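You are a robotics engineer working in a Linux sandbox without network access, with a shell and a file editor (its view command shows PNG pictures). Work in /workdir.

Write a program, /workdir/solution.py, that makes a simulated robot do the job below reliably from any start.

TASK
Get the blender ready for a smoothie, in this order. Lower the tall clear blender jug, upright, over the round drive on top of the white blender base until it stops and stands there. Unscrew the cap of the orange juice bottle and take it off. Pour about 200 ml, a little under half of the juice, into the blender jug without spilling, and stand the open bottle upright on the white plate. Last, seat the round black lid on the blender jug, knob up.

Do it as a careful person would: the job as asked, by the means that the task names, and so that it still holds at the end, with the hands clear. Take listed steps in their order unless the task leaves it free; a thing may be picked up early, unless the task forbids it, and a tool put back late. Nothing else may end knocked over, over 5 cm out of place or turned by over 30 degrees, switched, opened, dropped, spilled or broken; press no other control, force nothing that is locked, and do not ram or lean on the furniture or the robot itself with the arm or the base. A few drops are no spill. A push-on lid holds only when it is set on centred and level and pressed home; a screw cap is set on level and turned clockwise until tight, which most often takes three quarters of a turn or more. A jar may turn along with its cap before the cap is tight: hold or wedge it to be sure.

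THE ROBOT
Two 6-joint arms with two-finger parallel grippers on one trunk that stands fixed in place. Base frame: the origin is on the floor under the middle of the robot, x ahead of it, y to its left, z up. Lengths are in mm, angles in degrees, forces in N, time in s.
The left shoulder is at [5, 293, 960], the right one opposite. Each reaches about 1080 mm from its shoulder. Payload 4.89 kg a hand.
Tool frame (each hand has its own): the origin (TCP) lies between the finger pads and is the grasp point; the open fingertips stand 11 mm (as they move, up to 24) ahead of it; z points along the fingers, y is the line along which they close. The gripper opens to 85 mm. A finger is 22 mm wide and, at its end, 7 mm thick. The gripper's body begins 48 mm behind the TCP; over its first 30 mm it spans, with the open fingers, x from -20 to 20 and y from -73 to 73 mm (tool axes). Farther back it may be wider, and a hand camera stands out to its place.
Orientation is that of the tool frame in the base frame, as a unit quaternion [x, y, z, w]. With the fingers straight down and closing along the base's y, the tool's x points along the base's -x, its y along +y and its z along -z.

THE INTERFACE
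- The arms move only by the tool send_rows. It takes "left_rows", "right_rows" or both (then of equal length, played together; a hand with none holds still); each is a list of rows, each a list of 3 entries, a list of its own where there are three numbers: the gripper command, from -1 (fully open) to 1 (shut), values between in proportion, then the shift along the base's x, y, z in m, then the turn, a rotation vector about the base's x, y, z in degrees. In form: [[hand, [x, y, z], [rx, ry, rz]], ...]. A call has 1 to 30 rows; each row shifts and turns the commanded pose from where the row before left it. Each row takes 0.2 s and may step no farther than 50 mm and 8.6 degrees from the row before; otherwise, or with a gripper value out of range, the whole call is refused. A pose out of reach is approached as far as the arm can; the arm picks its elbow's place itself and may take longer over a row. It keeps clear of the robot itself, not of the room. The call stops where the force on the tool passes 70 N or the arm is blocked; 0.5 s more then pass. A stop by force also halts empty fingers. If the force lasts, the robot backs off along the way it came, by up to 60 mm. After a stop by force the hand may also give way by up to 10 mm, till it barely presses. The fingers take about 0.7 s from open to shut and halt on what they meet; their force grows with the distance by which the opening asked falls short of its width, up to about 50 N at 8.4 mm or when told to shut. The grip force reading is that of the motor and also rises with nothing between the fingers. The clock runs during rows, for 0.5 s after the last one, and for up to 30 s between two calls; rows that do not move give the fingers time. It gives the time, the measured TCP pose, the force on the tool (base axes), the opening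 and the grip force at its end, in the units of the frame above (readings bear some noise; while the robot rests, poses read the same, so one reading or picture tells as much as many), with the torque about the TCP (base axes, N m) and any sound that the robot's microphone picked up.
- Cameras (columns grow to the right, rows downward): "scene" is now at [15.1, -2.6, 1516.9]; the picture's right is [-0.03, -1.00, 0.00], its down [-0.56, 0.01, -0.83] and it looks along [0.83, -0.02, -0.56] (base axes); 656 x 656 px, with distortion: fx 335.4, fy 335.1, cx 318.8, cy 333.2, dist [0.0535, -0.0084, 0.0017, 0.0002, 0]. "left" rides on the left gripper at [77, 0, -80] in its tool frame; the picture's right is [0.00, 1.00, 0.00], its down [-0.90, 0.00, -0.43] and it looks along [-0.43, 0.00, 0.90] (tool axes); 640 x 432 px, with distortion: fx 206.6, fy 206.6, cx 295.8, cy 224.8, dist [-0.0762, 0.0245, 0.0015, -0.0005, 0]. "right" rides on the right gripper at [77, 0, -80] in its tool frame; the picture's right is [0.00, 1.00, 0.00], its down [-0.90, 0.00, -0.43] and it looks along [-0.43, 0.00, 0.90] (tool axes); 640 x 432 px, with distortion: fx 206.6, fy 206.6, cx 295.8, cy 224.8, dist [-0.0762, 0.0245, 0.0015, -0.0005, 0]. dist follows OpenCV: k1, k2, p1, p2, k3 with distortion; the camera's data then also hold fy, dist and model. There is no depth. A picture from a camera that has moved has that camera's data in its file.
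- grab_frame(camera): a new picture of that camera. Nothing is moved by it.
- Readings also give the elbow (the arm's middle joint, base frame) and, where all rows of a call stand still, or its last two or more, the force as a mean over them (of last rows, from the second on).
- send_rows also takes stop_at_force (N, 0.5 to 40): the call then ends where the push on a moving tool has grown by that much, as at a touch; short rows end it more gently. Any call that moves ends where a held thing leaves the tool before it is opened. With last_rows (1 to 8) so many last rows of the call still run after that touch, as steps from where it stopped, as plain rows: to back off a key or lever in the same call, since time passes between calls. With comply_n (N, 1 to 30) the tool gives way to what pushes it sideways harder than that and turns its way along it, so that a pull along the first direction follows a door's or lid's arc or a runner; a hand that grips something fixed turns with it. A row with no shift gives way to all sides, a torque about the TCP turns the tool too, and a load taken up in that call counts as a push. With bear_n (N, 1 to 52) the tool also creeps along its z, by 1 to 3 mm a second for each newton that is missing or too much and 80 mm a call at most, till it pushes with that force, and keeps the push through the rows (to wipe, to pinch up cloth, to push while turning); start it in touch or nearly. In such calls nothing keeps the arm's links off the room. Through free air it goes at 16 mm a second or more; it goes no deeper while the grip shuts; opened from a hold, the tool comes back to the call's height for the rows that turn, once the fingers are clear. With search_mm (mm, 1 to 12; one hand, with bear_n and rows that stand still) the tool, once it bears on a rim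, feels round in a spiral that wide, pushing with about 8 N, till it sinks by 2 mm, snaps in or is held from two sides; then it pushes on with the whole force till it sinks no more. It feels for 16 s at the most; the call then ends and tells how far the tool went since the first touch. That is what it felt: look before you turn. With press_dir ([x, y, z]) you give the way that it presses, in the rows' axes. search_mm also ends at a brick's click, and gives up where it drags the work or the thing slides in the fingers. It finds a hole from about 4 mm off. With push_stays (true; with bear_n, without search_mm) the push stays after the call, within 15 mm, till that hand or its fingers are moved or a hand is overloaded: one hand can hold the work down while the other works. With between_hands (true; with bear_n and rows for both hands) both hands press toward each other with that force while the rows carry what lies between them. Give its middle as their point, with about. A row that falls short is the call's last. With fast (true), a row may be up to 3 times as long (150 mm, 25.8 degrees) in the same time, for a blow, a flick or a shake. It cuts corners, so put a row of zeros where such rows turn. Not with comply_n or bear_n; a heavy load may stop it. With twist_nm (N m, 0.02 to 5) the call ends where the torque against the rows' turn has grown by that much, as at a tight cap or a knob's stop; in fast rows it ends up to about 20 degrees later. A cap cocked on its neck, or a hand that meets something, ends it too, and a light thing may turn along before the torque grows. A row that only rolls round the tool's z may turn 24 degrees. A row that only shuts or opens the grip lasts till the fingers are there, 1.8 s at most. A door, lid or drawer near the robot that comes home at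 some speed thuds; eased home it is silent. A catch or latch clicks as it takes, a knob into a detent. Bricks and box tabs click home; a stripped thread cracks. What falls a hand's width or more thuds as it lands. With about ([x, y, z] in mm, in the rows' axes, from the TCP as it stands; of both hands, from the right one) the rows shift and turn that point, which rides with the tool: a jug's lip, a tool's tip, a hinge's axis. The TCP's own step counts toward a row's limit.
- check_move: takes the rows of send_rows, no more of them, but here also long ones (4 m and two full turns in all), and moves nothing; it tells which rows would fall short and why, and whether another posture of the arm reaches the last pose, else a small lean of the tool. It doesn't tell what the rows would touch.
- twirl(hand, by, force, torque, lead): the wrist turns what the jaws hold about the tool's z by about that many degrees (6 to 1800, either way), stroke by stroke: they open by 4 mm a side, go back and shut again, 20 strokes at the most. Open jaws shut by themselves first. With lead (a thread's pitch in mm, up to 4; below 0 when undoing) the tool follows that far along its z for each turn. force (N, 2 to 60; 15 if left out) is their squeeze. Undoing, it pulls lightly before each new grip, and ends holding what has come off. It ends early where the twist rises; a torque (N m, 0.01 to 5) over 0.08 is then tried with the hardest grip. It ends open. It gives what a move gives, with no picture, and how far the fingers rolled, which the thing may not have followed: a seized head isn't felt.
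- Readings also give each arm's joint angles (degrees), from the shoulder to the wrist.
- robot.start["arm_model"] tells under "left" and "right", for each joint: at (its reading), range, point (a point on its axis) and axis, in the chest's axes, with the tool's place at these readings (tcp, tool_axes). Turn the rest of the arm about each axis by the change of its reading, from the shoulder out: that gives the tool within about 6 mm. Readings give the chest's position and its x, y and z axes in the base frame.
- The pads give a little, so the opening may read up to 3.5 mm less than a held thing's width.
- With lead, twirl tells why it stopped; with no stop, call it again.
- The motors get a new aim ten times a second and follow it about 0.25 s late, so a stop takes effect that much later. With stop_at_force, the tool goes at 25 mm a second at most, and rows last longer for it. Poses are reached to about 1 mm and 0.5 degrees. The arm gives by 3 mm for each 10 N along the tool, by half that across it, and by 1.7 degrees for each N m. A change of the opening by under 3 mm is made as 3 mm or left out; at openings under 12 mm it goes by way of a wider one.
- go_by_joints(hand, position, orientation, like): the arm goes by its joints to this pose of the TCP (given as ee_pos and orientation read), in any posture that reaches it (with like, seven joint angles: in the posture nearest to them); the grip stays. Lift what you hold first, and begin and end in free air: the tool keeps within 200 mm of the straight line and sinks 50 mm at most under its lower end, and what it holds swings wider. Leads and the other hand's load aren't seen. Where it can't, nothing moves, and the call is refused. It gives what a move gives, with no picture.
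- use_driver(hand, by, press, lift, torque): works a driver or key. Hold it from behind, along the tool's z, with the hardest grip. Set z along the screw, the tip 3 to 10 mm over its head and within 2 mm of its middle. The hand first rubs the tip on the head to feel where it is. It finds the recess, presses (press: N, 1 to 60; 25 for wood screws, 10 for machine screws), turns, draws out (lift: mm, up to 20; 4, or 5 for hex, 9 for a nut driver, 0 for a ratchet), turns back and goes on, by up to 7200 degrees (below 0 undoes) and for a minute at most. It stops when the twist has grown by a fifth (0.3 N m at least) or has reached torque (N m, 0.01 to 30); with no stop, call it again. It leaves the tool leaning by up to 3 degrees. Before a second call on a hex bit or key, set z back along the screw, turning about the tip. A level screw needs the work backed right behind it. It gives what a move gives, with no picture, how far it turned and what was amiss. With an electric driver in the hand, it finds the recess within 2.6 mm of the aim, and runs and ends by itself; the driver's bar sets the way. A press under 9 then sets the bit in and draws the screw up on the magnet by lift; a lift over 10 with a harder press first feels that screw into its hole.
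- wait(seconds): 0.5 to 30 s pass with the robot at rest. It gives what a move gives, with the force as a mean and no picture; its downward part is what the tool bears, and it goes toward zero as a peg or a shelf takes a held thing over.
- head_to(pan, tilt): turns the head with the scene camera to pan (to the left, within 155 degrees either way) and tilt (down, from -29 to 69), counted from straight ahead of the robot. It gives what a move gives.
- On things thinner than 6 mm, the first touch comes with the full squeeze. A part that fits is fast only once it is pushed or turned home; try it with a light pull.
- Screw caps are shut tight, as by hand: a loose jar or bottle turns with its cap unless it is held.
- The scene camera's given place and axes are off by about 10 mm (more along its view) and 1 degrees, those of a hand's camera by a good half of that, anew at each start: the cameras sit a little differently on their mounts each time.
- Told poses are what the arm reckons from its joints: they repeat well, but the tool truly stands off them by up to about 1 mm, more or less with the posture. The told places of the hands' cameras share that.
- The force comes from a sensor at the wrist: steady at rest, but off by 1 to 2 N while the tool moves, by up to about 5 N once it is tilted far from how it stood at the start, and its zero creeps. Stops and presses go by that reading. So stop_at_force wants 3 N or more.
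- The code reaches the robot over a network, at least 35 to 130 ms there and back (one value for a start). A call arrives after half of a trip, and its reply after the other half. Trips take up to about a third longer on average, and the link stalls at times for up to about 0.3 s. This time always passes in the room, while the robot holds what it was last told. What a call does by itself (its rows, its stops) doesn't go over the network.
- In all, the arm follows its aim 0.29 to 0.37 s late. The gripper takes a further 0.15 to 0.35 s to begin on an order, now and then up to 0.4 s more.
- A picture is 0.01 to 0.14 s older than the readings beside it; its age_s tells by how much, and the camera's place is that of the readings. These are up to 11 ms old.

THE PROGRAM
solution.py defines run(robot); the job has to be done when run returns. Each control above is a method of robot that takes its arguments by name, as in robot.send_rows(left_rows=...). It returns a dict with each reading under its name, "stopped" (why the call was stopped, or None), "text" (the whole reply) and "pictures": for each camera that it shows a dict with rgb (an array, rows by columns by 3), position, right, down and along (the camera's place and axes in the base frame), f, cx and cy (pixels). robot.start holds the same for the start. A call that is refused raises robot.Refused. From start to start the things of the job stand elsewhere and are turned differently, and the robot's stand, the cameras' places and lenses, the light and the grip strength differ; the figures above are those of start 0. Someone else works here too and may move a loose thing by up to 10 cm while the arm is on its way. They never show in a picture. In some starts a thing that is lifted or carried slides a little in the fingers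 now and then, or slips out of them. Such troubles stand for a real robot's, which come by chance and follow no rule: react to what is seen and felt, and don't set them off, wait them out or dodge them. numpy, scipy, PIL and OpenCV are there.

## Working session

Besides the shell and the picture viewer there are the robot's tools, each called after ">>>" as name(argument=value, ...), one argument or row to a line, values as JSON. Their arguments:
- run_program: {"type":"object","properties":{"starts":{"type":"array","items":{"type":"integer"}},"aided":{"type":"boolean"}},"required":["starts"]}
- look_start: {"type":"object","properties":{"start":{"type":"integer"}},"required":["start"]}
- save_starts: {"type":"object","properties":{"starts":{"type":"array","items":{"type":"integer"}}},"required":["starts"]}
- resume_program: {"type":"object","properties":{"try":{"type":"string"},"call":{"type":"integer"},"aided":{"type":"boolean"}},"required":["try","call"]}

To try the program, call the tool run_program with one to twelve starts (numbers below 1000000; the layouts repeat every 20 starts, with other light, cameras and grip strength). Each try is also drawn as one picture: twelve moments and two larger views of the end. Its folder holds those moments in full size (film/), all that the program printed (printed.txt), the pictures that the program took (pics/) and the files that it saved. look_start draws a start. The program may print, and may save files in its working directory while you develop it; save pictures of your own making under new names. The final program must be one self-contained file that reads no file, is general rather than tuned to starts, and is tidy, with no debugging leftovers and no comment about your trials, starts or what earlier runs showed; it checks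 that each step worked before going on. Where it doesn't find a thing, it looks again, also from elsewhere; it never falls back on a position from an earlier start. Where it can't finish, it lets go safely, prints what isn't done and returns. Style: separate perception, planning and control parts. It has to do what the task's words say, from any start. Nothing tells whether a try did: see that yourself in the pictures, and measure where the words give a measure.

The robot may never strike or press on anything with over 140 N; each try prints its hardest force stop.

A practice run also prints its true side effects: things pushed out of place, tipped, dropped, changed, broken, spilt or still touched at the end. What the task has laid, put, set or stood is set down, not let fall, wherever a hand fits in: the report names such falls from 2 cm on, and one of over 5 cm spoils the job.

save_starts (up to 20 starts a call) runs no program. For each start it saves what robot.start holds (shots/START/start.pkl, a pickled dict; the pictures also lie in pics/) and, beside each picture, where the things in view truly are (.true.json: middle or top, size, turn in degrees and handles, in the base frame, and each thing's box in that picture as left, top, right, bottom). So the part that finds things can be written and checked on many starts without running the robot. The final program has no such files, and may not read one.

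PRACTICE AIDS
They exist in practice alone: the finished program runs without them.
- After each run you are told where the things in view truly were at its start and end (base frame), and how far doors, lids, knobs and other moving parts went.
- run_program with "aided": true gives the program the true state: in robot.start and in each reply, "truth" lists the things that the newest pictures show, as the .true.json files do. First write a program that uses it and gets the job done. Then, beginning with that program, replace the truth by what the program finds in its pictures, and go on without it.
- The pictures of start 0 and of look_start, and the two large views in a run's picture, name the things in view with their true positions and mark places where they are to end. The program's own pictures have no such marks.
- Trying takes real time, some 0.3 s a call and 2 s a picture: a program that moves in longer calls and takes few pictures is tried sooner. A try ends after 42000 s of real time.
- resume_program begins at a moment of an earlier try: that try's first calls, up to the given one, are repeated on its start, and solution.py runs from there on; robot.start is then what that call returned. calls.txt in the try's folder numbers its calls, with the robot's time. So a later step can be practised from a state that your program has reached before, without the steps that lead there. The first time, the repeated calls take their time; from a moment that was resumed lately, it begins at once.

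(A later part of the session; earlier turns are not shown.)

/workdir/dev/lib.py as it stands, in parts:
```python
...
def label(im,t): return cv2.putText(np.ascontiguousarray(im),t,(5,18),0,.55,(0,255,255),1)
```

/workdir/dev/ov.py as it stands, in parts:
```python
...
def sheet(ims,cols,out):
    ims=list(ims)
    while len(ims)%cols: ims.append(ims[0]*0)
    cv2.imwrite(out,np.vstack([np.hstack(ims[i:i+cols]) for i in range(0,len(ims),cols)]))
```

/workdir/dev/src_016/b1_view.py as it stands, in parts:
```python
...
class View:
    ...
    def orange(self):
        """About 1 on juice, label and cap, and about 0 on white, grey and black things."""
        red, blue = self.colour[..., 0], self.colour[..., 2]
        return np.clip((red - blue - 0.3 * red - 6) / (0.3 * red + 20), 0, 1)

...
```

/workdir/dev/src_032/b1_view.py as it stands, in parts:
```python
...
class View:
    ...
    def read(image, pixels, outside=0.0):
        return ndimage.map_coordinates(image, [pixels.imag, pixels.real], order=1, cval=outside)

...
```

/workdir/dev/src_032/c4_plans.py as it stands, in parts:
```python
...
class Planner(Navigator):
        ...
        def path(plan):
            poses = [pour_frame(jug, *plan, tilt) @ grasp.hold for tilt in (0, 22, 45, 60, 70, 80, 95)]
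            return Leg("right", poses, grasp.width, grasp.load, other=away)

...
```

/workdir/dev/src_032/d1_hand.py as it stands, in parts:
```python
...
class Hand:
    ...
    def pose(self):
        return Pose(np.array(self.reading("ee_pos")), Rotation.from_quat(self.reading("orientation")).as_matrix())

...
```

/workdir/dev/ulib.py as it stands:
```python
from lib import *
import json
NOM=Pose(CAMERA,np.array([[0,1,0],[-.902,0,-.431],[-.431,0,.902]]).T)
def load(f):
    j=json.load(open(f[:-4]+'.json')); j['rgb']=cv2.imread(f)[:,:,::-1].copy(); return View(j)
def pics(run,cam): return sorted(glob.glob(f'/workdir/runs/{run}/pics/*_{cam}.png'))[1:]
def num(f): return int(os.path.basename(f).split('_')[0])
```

View /workdir/view/m.png

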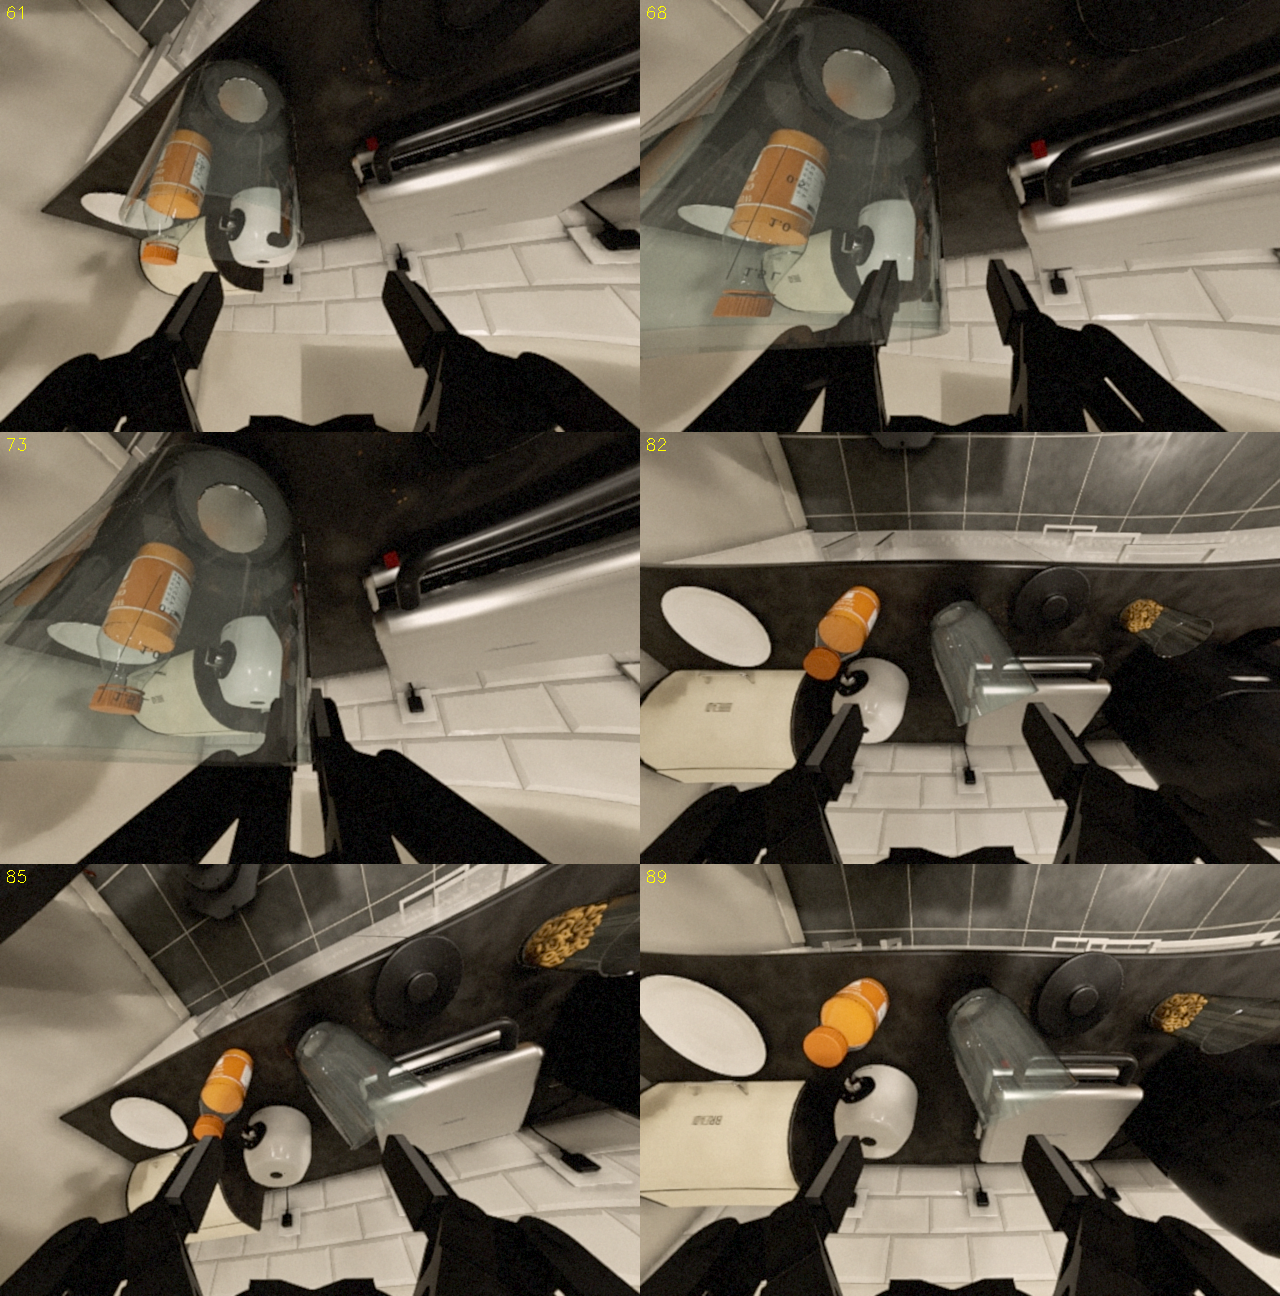

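```bash
cd /workdir/dev && cat > t_check.py <<'EOF'
from ulib import *
import re
ims=[]
for d in sorted(glob.glob(f'/workdir/runs/{sys.argv[1]}_*')):
    run=os.path.basename(d)
    if 'ready' not in open(d+'/printed.txt').read(): continue
    P=[(f,load(f)) for f in pics(run,'left')]
    low=[(f,v) for f,v in P if abs(v.pose.R[2,2])<0.45 and v.pose.p[2]<1300 and v.orange.mean()>0.01]
    f,v=low[-1]
    m=ndimage.uniform_filter(v.orange[:300],25); y,x=np.unravel_index(m.argmax(),m.shape)
    a=cv2.imread(f)[::-1,::-1][90:400,130:540]; b=cv2.imread(P[-1][0])[::-1,::-1][60:370,130:540]
    ims+= [label(cv2.resize(a,(320,242)),run[9:]),cv2.resize((255*(b/255.)**.6).astype(np.uint8),(320,242))]
sheet(ims,4)
EOF
python3 t_check.py 032
```

```text
Traceback (most recent call last):
  File "/workdir/dev/t_check.py", line 9, in <module>
    f,v=low[-1]
        ~~~^^^^
IndexError: list index out of range
```

View /workdir/view/m.png

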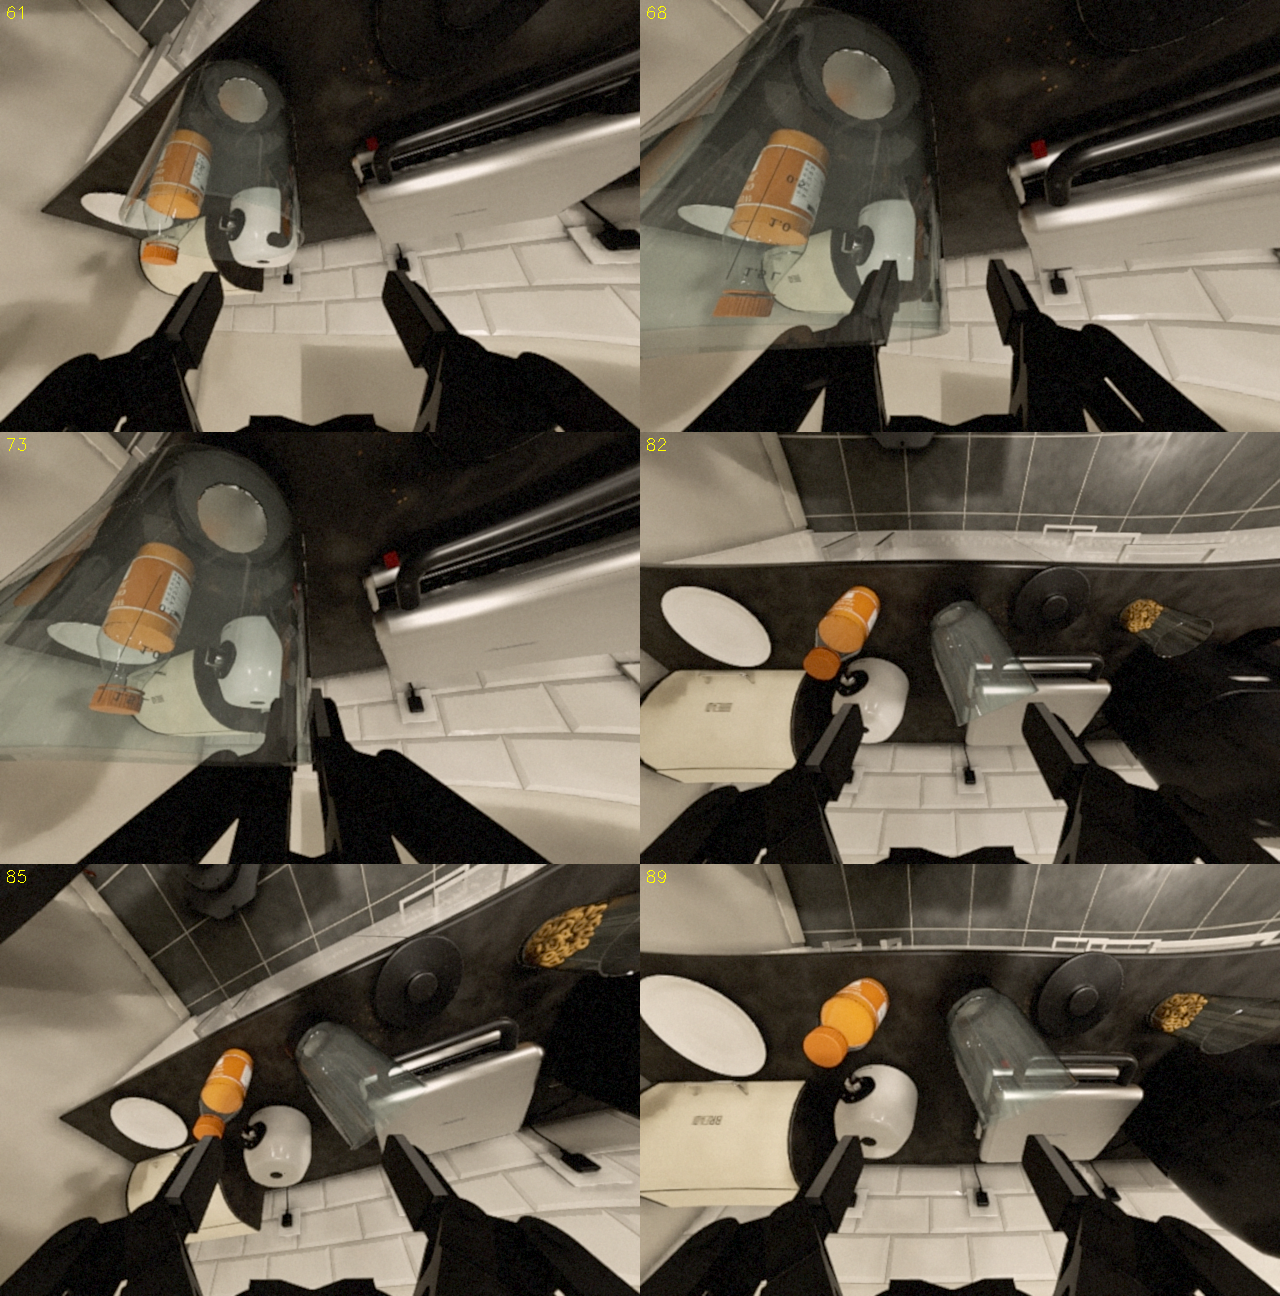

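```bash
cd /workdir/dev && cat > t_check.py <<'EOF'
from ulib import *
ims=[]
for d in sorted(glob.glob(f'/workdir/runs/{sys.argv[1]}_*')):
    run=os.path.basename(d)
    if 'ready' not in open(d+'/printed.txt').read(): continue
    F=pics(run,'left'); pos=[np.array(json.load(open(f[:-4]+'.json'))['position']) for f in F]
    same=[i for i in range(3,len(F)) if np.linalg.norm(pos[i]-pos[i-3])<1]
    f=F[same[-1]]
    a=cv2.imread(f)[::-1,::-1][110:400,150:530]; b=cv2.imread(F[-1])[::-1,::-1][80:370,150:530]
    ims+= [label(cv2.resize(a,(300,228)),run[9:]),cv2.resize((255*(b/255.)**.6).astype(np.uint8),(300,228))]
sheet(ims,4)
EOF
python3 t_check.py 032 && echo drawn
```

```text
drawn
```

View /workdir/view/m.png

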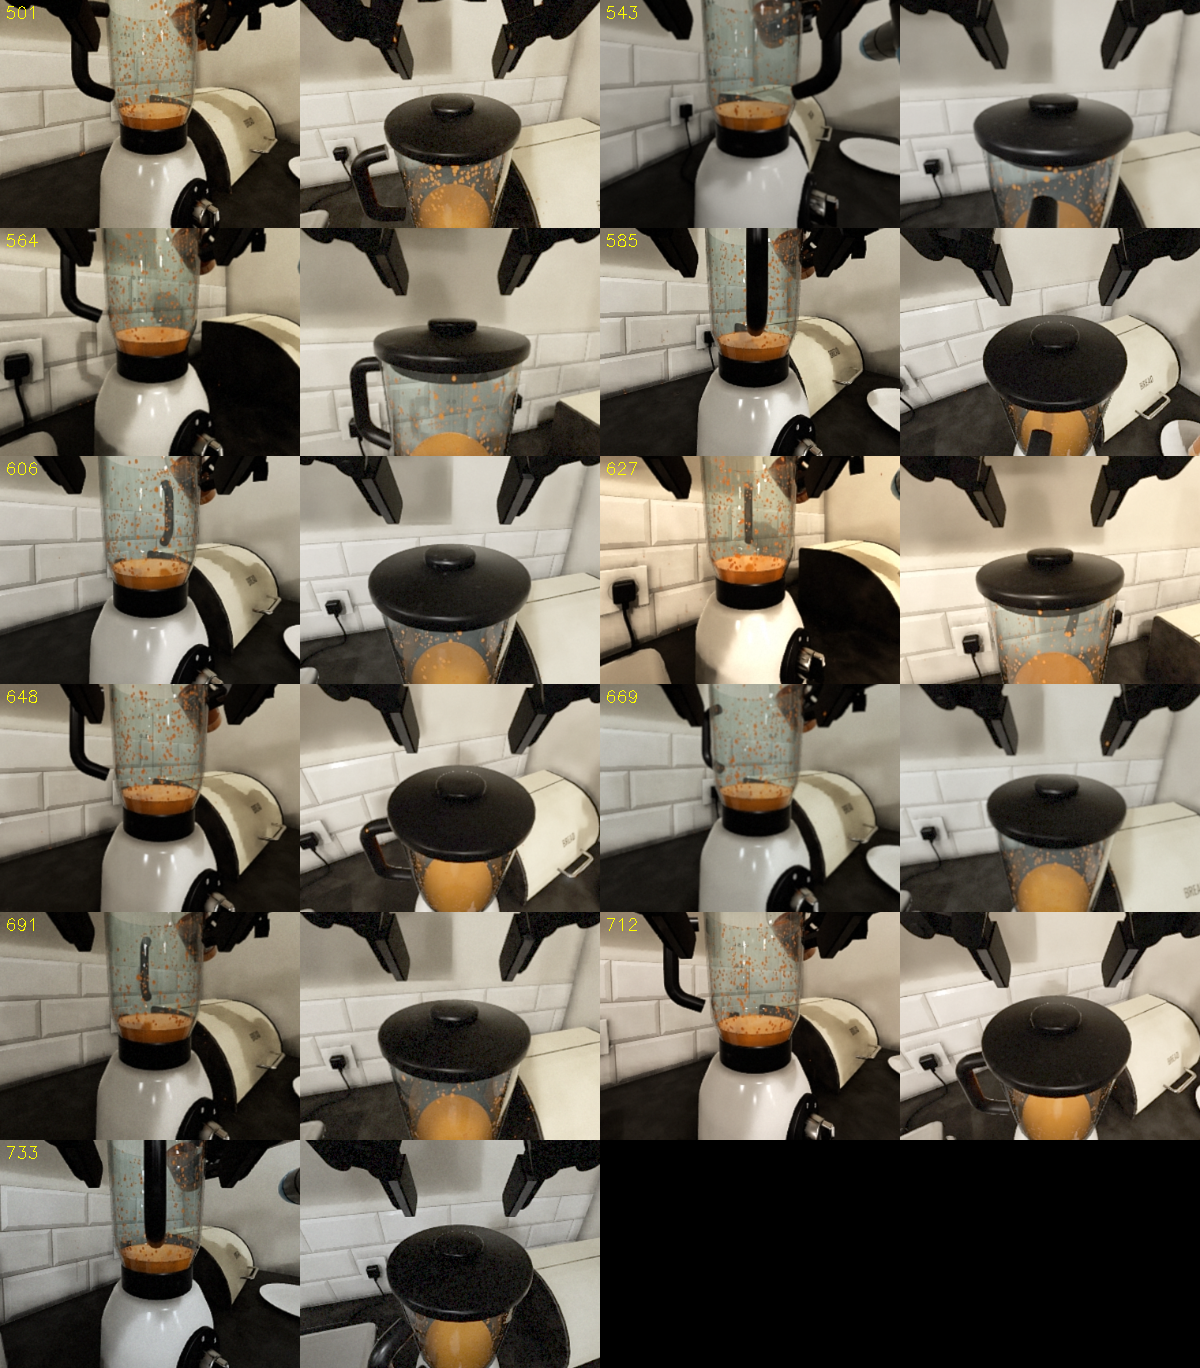

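```bash
cd /workdir; md5sum solution.py; wc -l solution.py src/*; ls; ls dev
```

```text
798b8a420b5c1b24f818667c2fa99c70  solution.py
  1667 solution.py
    50 src/a2_shapes.py
   120 src/a_geometry.py
   144 src/b1_view.py
   236 src/b2_things.py
    56 src/c1_arm.py
   106 src/c2_space.py
   129 src/c3_planner.py
   210 src/c4_plans.py
   137 src/d1_hand.py
   191 src/d2_skills.py
   288 src/e_job.py
  3334 total
__pycache__
dev
pics
runs
shots
solution.py
src
start0
view
ba.pkl
ba.py
build.sh
cam.py
closelid.pkl
e1.py
e10.py
e11.py
e12.py
e13.py
e2.py
e3.py
e4.py
e5.py
e6.py
e7.py
e8.py
e9.py
ed.py
kin.py
layouts.pkl
lib.py
lidfit.pkl
lidset.py
list.py
lm.pkl
lm.py
lm0.pkl
logger.py
mock.py
mont.py
mounts.pkl
nom.pkl
ov.py
p1.py
p2.py
p3.py
p4.py
pics.py
pp.py
reseat.py
rlog.py
room.py
rooms.pkl
short.py
sil.pkl
sil.py
sil2.pkl
sil2.py
src_016
src_017
src_021
src_022
src_023
src_032
src_old
survey.py
t_app.py
t_app2.py
t_arm.py
t_b3.py
t_b4.py
t_b5.py
t_b6.py
t_b7.py
t_body.py
t_body2.py
t_body3.py
t_bot.py
t_bot2.py
t_check.py
t_find.py
t_g1.py
t_g2.py
t_g3.py
t_g4.py
t_h.py
t_h2.py
t_h3.py
t_h4.py
t_held.py
t_held2.py
t_held3.py
t_held4.py
t_hub.py
t_juice.py
t_l10.py
t_l11.py
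t_l12.py
t_l13.py
t_l14.py
t_level.py
t_level2.py
t_lid.py
t_lid2.py
t_lid3.py
t_lid4.py
t_lid5.py
t_lid6.py
t_lid7.py
t_lid8.py
t_lid9.py
t_lr.py
t_m2.py
t_mount.py
t_noise.py
t_ov.py
t_plan.py
t_plate.py
t_pour.py
t_r13.py
t_room2.py
t_room3.py
t_routes.py
t_routes2.py
t_scale.py
t_seat.py
t_self.py
t_shape.py
t_survey.py
t_u1.py
t_u2.py
t_u3.py
ulib.py
xlib.py
```

```bash
cd /workdir; sed -n 1,420p solution.py
```

```text
"""Get the blender ready: jug on the base, cap off, 200 ml of juice in, bottle on the plate, lid on.

The left hand handles the jug, the cap and the lid; the right hand holds and pours the bottle.
The file has five parts: shapes and geometry, perception, planning, control, and the job itself.
Lengths are in mm, angles in degrees, forces in N and volumes in ml; places are in the base frame.
"""
import copy
import itertools
from collections import namedtuple

import numpy as np
from scipy import ndimage, optimize
from scipy.spatial.transform import Rotation

# ======================================================================================
# Shapes and geometry
# ======================================================================================

ORIGIN, UP = np.zeros(3), np.array([0.0, 0.0, 1.0])


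class Trouble(Exception):
    """A step cannot be done; the text says why."""


def heading(angle):
    """Level unit vector(s) at this angle to the left of straight ahead."""
    angle = np.radians(angle)
    return np.stack([np.cos(angle), np.sin(angle), np.zeros_like(angle)], axis=-1)


def bearing(vector):
    return float(np.degrees(np.arctan2(vector[1], vector[0])))


def wrap(angle):
    return (angle + 180.0) % 360.0 - 180.0


def unit(vectors):
    return vectors / np.linalg.norm(vectors, axis=-1, keepdims=True)


def at_height(place, z):
    return np.array([place[0], place[1], z], float)


def apart(a, b):
    """Level distance between two places."""
    return float(np.hypot(a[0] - b[0], a[1] - b[1]))


def grid(xs, ys, zs):
    """All places with these coordinates, indexed by x, y and z."""
    return np.stack(np.meshgrid(xs, ys, zs, indexing="ij"), axis=-1).astype(float)


def lattice(spans, step):
    """A list of the places, so far apart, that lie within these distances of the origin along x, y and z."""
    counts = np.floor(np.asarray(spans) / step + 1e-6)
    return step * grid(*(np.arange(-count, count + 1) for count in counts)).reshape(-1, 3)


def turn(axis, angle):
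    return Rotation.from_rotvec(np.radians(angle) * unit(np.asarray(axis, float))).as_matrix()


def tool_axes(yaw, pitch):
    """Tool axes with the fingers pointing along yaw and down by pitch, the camera underneath."""
    return turn(UP, yaw) @ turn([0, 1, 0], pitch - 90) @ np.diag([-1.0, 1.0, -1.0])


class Pose(namedtuple("Pose", "p R")):
    """A place and a set of axes (the columns of R). a @ b is the pose that b has within a."""

    def __matmul__(self, other):
        return Pose(self.outer(other.p), self.R @ other.R)

    @property
    def inverse(self):
        return Pose(self.inner(ORIGIN), self.R.T)

    @property
    def yaw(self):
        return bearing(self.R[:, 0])

    @property
    def lean(self):
        return float(np.degrees(np.arccos(min(self.R[2, 2], 1.0))))

    def moved(self, shift):
        return Pose(self.p + shift, self.R)

    def outer(self, points):
        """Own coordinates to the base frame."""
        return self.p + np.asarray(points) @ self.R.T

    def inner(self, points):
        """Base frame to own coordinates."""
        return (np.asarray(points) - self.p) @ self.R


def upright(foot, yaw=0.0):
    """The frame of a thing that stands at foot."""
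    return Pose(np.array(foot, float), turn(UP, yaw))


def tipping(pivot, angles):
    """The change of a frame that tips about one of its points, by these angles about its x and y."""
    spin = Rotation.from_rotvec([*angles, 0], degrees=True).as_matrix()
    return Pose(pivot - spin @ pivot, spin)


def between(start, end, step, twist):
    """Poses on the straight way from start (left out) to end, in steps no larger than given."""
    rotvec = Rotation.from_matrix(end.R @ start.R.T).as_rotvec()
    count = int(max(np.linalg.norm(end.p - start.p) / step, np.degrees(np.linalg.norm(rotvec)) / twist)) + 1
    shares = np.arange(1, count + 1)[:, None] / count
    turns = Rotation.from_rotvec(shares * rotvec).as_matrix() @ start.R
    return [Pose(p, R) for p, R in zip(start.p + shares * (end.p - start.p), turns)]


# The kitchen, from the counter's front corner at the side wall: x into the counter, y from the wall.
COUNTER_Z, COUNTER_THICK, FAR = 930.0, 30.0, 3000.0
FURNITURE = {
    "counter": ([0, -FAR, 0], [FAR, FAR, COUNTER_Z]),
    "side wall": ([-FAR, -FAR, 0], [FAR, 0, FAR]),
    "pinboard": ([-FAR, -FAR, 1230], [0, 25, FAR]),
    "back wall": ([640, -FAR, 0], [FAR, FAR, FAR]),
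    "cupboard": ([325, 620, 1510], [FAR, FAR, FAR]),
    "airer": ([-FAR, 400, 0], [-690, 900, 1340]),
    "bread bin": ([250, 0, 0], [FAR, 420, 1130]),
    "bread bin's handle": ([212, 140, 970], [FAR, 290, 1000]),
    "sandwich press": ([175, 815, 0], [FAR, FAR, 1050]),
    "sandwich press's handle": ([139, 838, 1003], [FAR, 1072, 1027]),
    "beaker": ([35, 1110, 0], [FAR, FAR, 1045]),
    "air fryer": ([60, 1220, 0], [FAR, FAR, 1270]),
}

# The things of the job. Each has a frame at its foot, and the jug's handle points along its x.
JUG_HEIGHT, JUG_RADIUS, JUG_WALL = 206.5, 68.5, 3.0
COLLAR_RADIUS = 50.0
HUB_RADIUS, HUB_HEIGHT = 29.5, 29.0
HANDLE = np.array([[76, 181], [94, 179], [106, 168], [107, 150], [107, 130], [107, 110], [105, 92], [92, 83], [76, 77]])
HANDLE_THICK = 16.5
JUICE_LEVELS = np.array([25.0, 31.0, 50.0, 70.0, 85.0])
JUICE_RADII = np.array([44.5, 47.0, 54.5, 59.5, 61.0])
JUICE_VOLUMES = np.array([0.0, 35.0, 205.0, 420.0, 600.0])
JUICE_WEIGHT = 0.0102
PORTION = 200.0
PORTION_LEVEL, PORTION_RADIUS = (np.interp(PORTION, JUICE_VOLUMES, sizes) for sizes in (JUICE_LEVELS, JUICE_RADII))
BASE_HEIGHT, BASE_RADIUS, DRIVE_RADIUS = 150.0, 78.0, 14.6
BOTTLE_HEIGHT, BOTTLE_RADIUS, NECK_RADIUS, LABEL_FOOT = 198.0, 35.0, 17.0, 31.0
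CAP_TOP, CAP_HEIGHT, CAP_RADIUS = 201.0, 16.0, 20.0
PLATE_RADIUS, PLATE_HEIGHT, PLATE_FLOOR = 100.0, 20.5, 6.0
LID_RADIUS, LID_EDGE, LID_PLUG, LID_HEIGHT, KNOB_RADIUS, KNOB_HEIGHT = 72.5, 26.0, 12.0, 40.0, 24.0, 12.0
LID_PROFILE = np.array([[60, 0], [64, 13], [71.8, 13], [73, 14.5], [73, 21.8], [72.2, 23.5], [70.4, 24.3], [30, 25.3],
                        [26, 35.5], [23.6, 38]])

OPEN, CAMERA = 85.0, np.array([77.0, 0.0, -80.0])


def handle_points(foot, angles):
    """The middle line of the jug's handle, from its upper end."""
    return foot + HANDLE[:, :1] * heading(angles)[..., None, :] + HANDLE[:, 1:] * UP


def fingertip(gap):
    """How far the fingertips stand ahead of the TCP at this opening."""
    return 24.0 - 57.0 * (1 - np.sqrt(1 - ((gap / 2 - 6) / 57.0) ** 2))


# ======================================================================================
# Perception
# ======================================================================================

class View:
    """One picture with its camera, read at places given in the base frame.

    Places in the picture are complex numbers, column + 1j * row. The map orange is about 1 on juice,
    label and cap, and about 0 on white, grey and black things.
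    """

    def __init__(self, picture):
        axes = Rotation.from_matrix(np.array([picture["right"], picture["down"], picture["along"]]).T)
        self.picture, self.pose = picture, Pose(np.array(picture["position"], float), axes.as_matrix())
        colour = ndimage.gaussian_filter(picture["rgb"].astype(np.float32), (0.7, 0.7, 0))
        red, blue = colour[..., 0], colour[..., 2]
        self.light = colour.mean(axis=2)
        self.dim = np.log(self.light + 4)
        self.orange = np.clip((0.7 * red - blue - 6) / (0.3 * red + 20), 0, 1)
        self.light_edges = self.edges(self.light, 1.5)
        self.dim_edges = self.edges(self.dim, 0.03)
        self.orange_edges = self.edges(red - blue, 6.0)

    def posed(self, pose):
        other = copy.copy(self)
        other.pose = pose
        return other

    def mounted(self, mount):
        """The same view with its camera's pose corrected by a shift and a rotation vector in its own axes."""
        return self.posed(self.pose @ Pose(mount[:3], Rotation.from_rotvec(mount[3:], degrees=True).as_matrix()))

    def within(self, frame):
        """The same view, read at places given in this frame."""
        return self.posed(frame.inverse @ self.pose)

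    @staticmethod
    def edges(image, floor):
        """The gradient, scaled so that it is about 1 long on every edge that is steeper than floor."""
        down, right = np.gradient(ndimage.gaussian_filter(image, 0.5))
        return (right + 1j * down) / (ndimage.maximum_filter(np.hypot(right, down), 5) + floor)

    def pixels(self, points):
        local = self.pose.inner(points)
        depth = np.maximum(local[..., 2], 1e-3)
        x, y = local[..., 0] / depth, local[..., 1] / depth
        k1, k2, p1, p2, k3 = self.picture["dist"]
        r2 = np.minimum(x * x + y * y, 4.0)
        scale = 1 + r2 * (k1 + r2 * (k2 + r2 * k3))
        column = self.picture["f"] * (x * scale + 2 * p1 * x * y + p2 * (r2 + 2 * x * x)) + self.picture["cx"]
        row = self.picture["fy"] * (y * scale + 2 * p2 * x * y + p1 * (r2 + 2 * y * y)) + self.picture["cy"]
        return column + 1j * row

    @staticmethod
    def read(image, pixels, outside=0.0):
        return ndimage.map_coordinates(image, [pixels.imag, pixels.real], order=1, cval=outside)

    def at(self, image, points):
        return self.read(image, self.pixels(points))

    def course(self, points, tangents):
        """Where a curve's points lie in the picture, and the curve's direction there."""
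        pixels = self.pixels(points)
        step = self.pixels(points + 0.1 * unit(tangents)) - pixels
        return pixels, step / (np.abs(step) + 1e-9)

    def step(self, edges, points, tangents):
        """How clearly an edge follows a curve: 1 if the picture is higher on its left, -1 if on its right."""
        pixels, direction = self.course(points, tangents)
        gradient = self.read(edges, pixels) / (direction + 1e-9)
        return -gradient.imag * np.abs(gradient.imag) / (np.abs(gradient) + 1e-6)

    def contrast(self, points, tangents, width):
        """By how much the picture is paler this far (mm) to the left of a curve than to its right, up to 1."""
        pixels, direction = self.course(points, tangents)
        across = 1j * direction * width * self.picture["f"] / np.linalg.norm(points - self.pose.p, axis=-1)
        left, right = (self.read(self.dim, pixels + side * across, np.nan) for side in (-1, 1))
        return np.nan_to_num(np.clip(left - right, -1, 1))

    def line(self, points, tangents, width):
        """How clearly a line of this width (mm) follows a curve: 1 for a pale one, -1 for a dark one."""
        pixels, direction = self.course(points, tangents)
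        half = np.maximum(0.5 * width * self.picture["f"] / np.linalg.norm(points - self.pose.p, axis=-1), 1.2)
        left, right = ((self.read(self.light_edges, pixels + side * 1j * half * direction) / (direction + 1e-9)).imag
                       for side in (-1, 1))
        return np.maximum(np.minimum(left, -right), 0) - np.maximum(np.minimum(-left, right), 0)


def find_room(view):
    """The room's frame, from the counter's front edge and its end at the side wall; None if not seen."""
    light = np.log(view.light + 10)

    def sharpest_drop(offsets, points, width):
        profile = view.read(light, view.pixels(points), np.nan)
        drops = np.clip(profile[:-width] - profile[width:], -1, 2)
        drop = np.nansum(drops, axis=1) / np.maximum(np.isfinite(drops).sum(axis=1), points.shape[1] / 3)
        drop = ndimage.uniform_filter1d(drop, width - 1)
        return offsets[drop.argmax() + width // 2], drop.max()

    xs, ys = np.arange(300, 700, 2.0), np.arange(-900, -400, 2.0)
    across_front = grid(xs, np.arange(-400, 500, 15.0), [COUNTER_Z - COUNTER_THICK])[:, :, 0]
    front, front_drop = sharpest_drop(xs, across_front, 6)
    across_end = grid(front + np.arange(20, 240, 6.0), ys, [COUNTER_Z])[:, :, 0].swapaxes(0, 1)
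    wall, wall_drop = sharpest_drop(ys, across_end, 4)
    if min(front_drop, wall_drop) < 0.3:
        return None
    return Pose(np.array([front, wall, 0.0]), np.eye(3))


# Straight stretches of the open gripper's outline as its own camera sees it: one side, tool frame, dark to the right.
GRIPPER_EDGES = np.array([
    [[9.8, -46.7, 7.4], [9.5, -42.6, 7.6]], [[8.0, -42.7, 9.25], [-8.0, -42.6, 9.2]],
    [[-11.1, -42.7, 4.6], [-11.1, -42.7, -24.5]], [[12.85, -70.1, -65.8], [12.3, -73.25, -44.7]],
    [[-11.8, -61.6, -44.8], [-12.1, -60.2, -57.8]], [[17.4, -29.65, -68.6], [17.3, -37.45, -59.45]],
    [[10.65, -14.3, -50.25], [10.5, -8.8, -50.15]], [[10.45, -6.2, -50.6], [10.45, -1.8, -51.8]],
    [[7.0, -55.85, -22.2], [6.85, -55.9, -4.6]], [[7.0, -65.45, -34.35], [7.15, -60.75, -32.75]]])


def find_mount(view, tool):
    """How a hand's camera really sits, from the outline of its open gripper against a pale background."""
    ends = tool.outer(np.concatenate([GRIPPER_EDGES, GRIPPER_EDGES[:, ::-1] * [1, -1, 1]]))
    tangents = np.repeat(ends[:, 1] - ends[:, 0], 8, axis=0)
    points = np.repeat(ends[:, 0], 8, axis=0) + np.tile(np.linspace(0, 1, 8), len(ends))[:, None] * tangents
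    blurred = view.edges(ndimage.gaussian_filter(view.light, 3), 2.0)
    shifts = lattice([15, 15, 15], 1.5)
    fits = view.step(blurred, points - (shifts @ view.pose.R.T)[:, None], tangents).sum(axis=1)
    mount = np.r_[shifts[fits.argmax()], 0, 0, 0]
    for reach in (7, 5, 3, 3):
        pixels, direction = view.mounted(mount).course(points, tangents)
        offsets = np.arange(-reach, reach + 0.1, 0.25)
        profile = view.read(view.light, pixels[:, None] + 1j * direction[:, None] * offsets, np.nan)
        fall = np.nan_to_num(-np.gradient(profile, axis=1))
        weight = np.maximum(fall - 0.5 * fall.max(axis=1, keepdims=True), 0) + 1e-9
        found = pixels + 1j * direction * (weight @ offsets) / weight.sum(axis=1)
        clear = (fall.max(axis=1) > 2) & np.isfinite(profile).all(axis=1)

        def misfit(trial):
            gaps = ((view.mounted(trial).pixels(points) - found) / direction).imag[clear]
            return np.r_[gaps, trial / [10, 10, 10, 1, 1, 1]]

        mount = optimize.least_squares(misfit, mount, loss="soft_l1", f_scale=0.3).x
    return mount if np.sum(np.abs(misfit(mount)) < 0.7) > 0.5 * len(points) else None


def circle(feet, radius, height, count=32):
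    """Points and anticlockwise tangents of a level circle above each of the feet."""
    angles = np.arange(count) * 360.0 / count
    return feet[..., None, :] + radius * heading(angles) + height * UP, heading(angles + 90)


def facing(view, points, tangents):
    """Which points of a circle lie on the side of an upright cylinder that faces the camera."""
    return np.sum(np.cross(tangents, UP) * (view.pose.p - points), axis=-1) > 0


def flanks(view, feet, radius, heights):
    """Points and tangents of an upright cylinder's two outline edges, with the cylinder on their left."""
    toward = view.pose.p - feet
    angle = np.degrees(np.arctan2(toward[..., 1], toward[..., 0]))[..., None]
    spread = np.degrees(np.arccos(np.minimum(radius / np.hypot(toward[..., 0], toward[..., 1]), 1)))[..., None]
    sides = np.repeat([1.0, -1.0], len(heights))
    points = feet[..., None, :] + radius * heading(angle + sides * spread) + np.tile(heights, 2)[:, None] * UP
    return points, sides[:, None] * UP


def near_half(view, edges, feet, radius, height):
    """How clearly an edge follows the half of a circle that faces the camera."""
    curve = circle(feet, radius, height, 48)
    near = facing(view, *curve)
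    return np.sum(near * view.step(edges, *curve), axis=-1) / np.maximum(near.sum(axis=-1), 1)


def drum_outline(view, edges, feet, radius, low, high):
    """How clearly an edge follows each point of a short upright cylinder's outline, seen from above."""
    top, bottom = circle(feet, radius, high), circle(feet, radius, low)
    return np.where(facing(view, *top), view.step(edges, *bottom), view.step(edges, *top))


def silhouette(view, feet, profile):
    """Points and tangents of the outline of a round thing with this profile (radius, height), on their right."""
    radii, heights = profile.T
    offsets = radii.max() * np.sin(np.radians(np.linspace(-84, 84, 40)))
    toward = (feet - view.pose.p)[..., None, :]
    along = np.sqrt(np.maximum(toward[..., 0] ** 2 + toward[..., 1] ** 2 - offsets ** 2, 1))
    level = heading(np.degrees(np.arctan2(toward[..., 1], toward[..., 0]) + np.arctan2(offsets, along)))
    with np.errstate(invalid="ignore"):
        chords = np.sqrt(radii ** 2 - offsets[:, None] ** 2)
    slopes = (np.tile(heights, 2) + toward[..., 2:]) / np.maximum(along[..., None] + np.hstack([chords, -chords]), 1)
    low, high = (view.pose.p + along[..., None] * (level + extreme(slopes, axis=-1)[..., None] * UP)
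                 for extreme in (np.nanmin, np.nanmax))
    points = np.concatenate([low, high[..., ::-1, :]], axis=-2)
    return points, np.roll(points, -1, axis=-2) - np.roll(points, 1, axis=-2)


def plate_match(view, feet):
    return view.step(view.light_edges, *circle(feet, PLATE_RADIUS, PLATE_HEIGHT, 48)).mean(axis=-1)


def far_rim_match(view, feet):
    """Over a bottle held above the plate, only the far side of its rim shows, to the left and right."""
    angles = bearing(view.pose.R[:, 2]) + np.r_[np.linspace(-95, -35, 12), np.linspace(35, 95, 12)]
    points = feet[..., None, :] + PLATE_RADIUS * heading(angles) + PLATE_HEIGHT * UP
    return view.step(view.light_edges, points, heading(angles + 90)).mean(axis=-1)


def drive_match(view, feet):
    edge = -view.step(view.light_edges, *circle(feet, DRIVE_RADIUS, BASE_HEIGHT, 16)).mean(axis=-1)
    dark = view.at(view.light, circle(feet, 7, BASE_HEIGHT, 4)[0]).max(axis=-1)
    white = np.percentile(view.at(view.light, circle(feet, 38, BASE_HEIGHT, 12)[0]), 25, axis=-1)
    return edge * np.clip((white - dark) / (0.5 * white + 10), 0, 1)


def bottle_foot_match(view, feet):
    """The juice's lower edge and the white line under the label; these keep their places in a squeeze."""
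    curve = circle(feet, BOTTLE_RADIUS, LABEL_FOOT, 24)
    near = facing(view, *curve)
    stripe = np.sum(near * view.line(*curve, 2.0), axis=-1) / np.maximum(near.sum(axis=-1), 1)
    return 0.5 * (stripe + near_half(view, view.orange_edges, feet, BOTTLE_RADIUS - 2, 3))


def bottle_match(view, feet):
    juice = view.step(view.orange_edges, *flanks(view, feet, BOTTLE_RADIUS - 0.3, np.linspace(10, 27, 4)))
    label = view.step(view.orange_edges, *flanks(view, feet, BOTTLE_RADIUS + 1, np.linspace(38, 100, 6)))
    band = circle(feet, BOTTLE_RADIUS - 3, LABEL_FOOT / 2, 12)
    inside = np.average(view.at(view.orange, band[0]), axis=-1, weights=facing(view, *band) + 1e-6)
    fit = 0.25 * juice.mean(axis=-1) + 0.25 * label.mean(axis=-1) + 0.5 * bottle_foot_match(view, feet)
    return np.minimum(2 * inside, 1) * fit


def cap_match(view, feet):
    edge = drum_outline(view, view.orange_edges, feet, CAP_RADIUS, 0, CAP_HEIGHT)
    inside = view.at(view.orange, circle(feet, 12, CAP_HEIGHT, 6)[0]).mean(axis=-1)
    return inside * np.maximum(edge, 0).mean(axis=-1)


def collar_match(view, feet):
    sides = view.step(view.light_edges, *flanks(view, feet, COLLAR_RADIUS, [6, 14, 22])).mean(axis=-1)
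    return -0.7 * near_half(view, view.light_edges, feet, COLLAR_RADIUS, 0) - 0.3 * sides


def hub_match(view, feet):
    return view.step(view.light_edges, *circle(feet, HUB_RADIUS, HUB_HEIGHT)).mean(axis=-1)


def bottom_match(view, feet):
    """The steel hub at the jug's bottom, or else the portion of juice that covers it."""
    juice = view.step(view.orange_edges, *circle(feet, PORTION_RADIUS, PORTION_LEVEL))
    return np.maximum(hub_match(view, feet), juice.mean(axis=-1))
```

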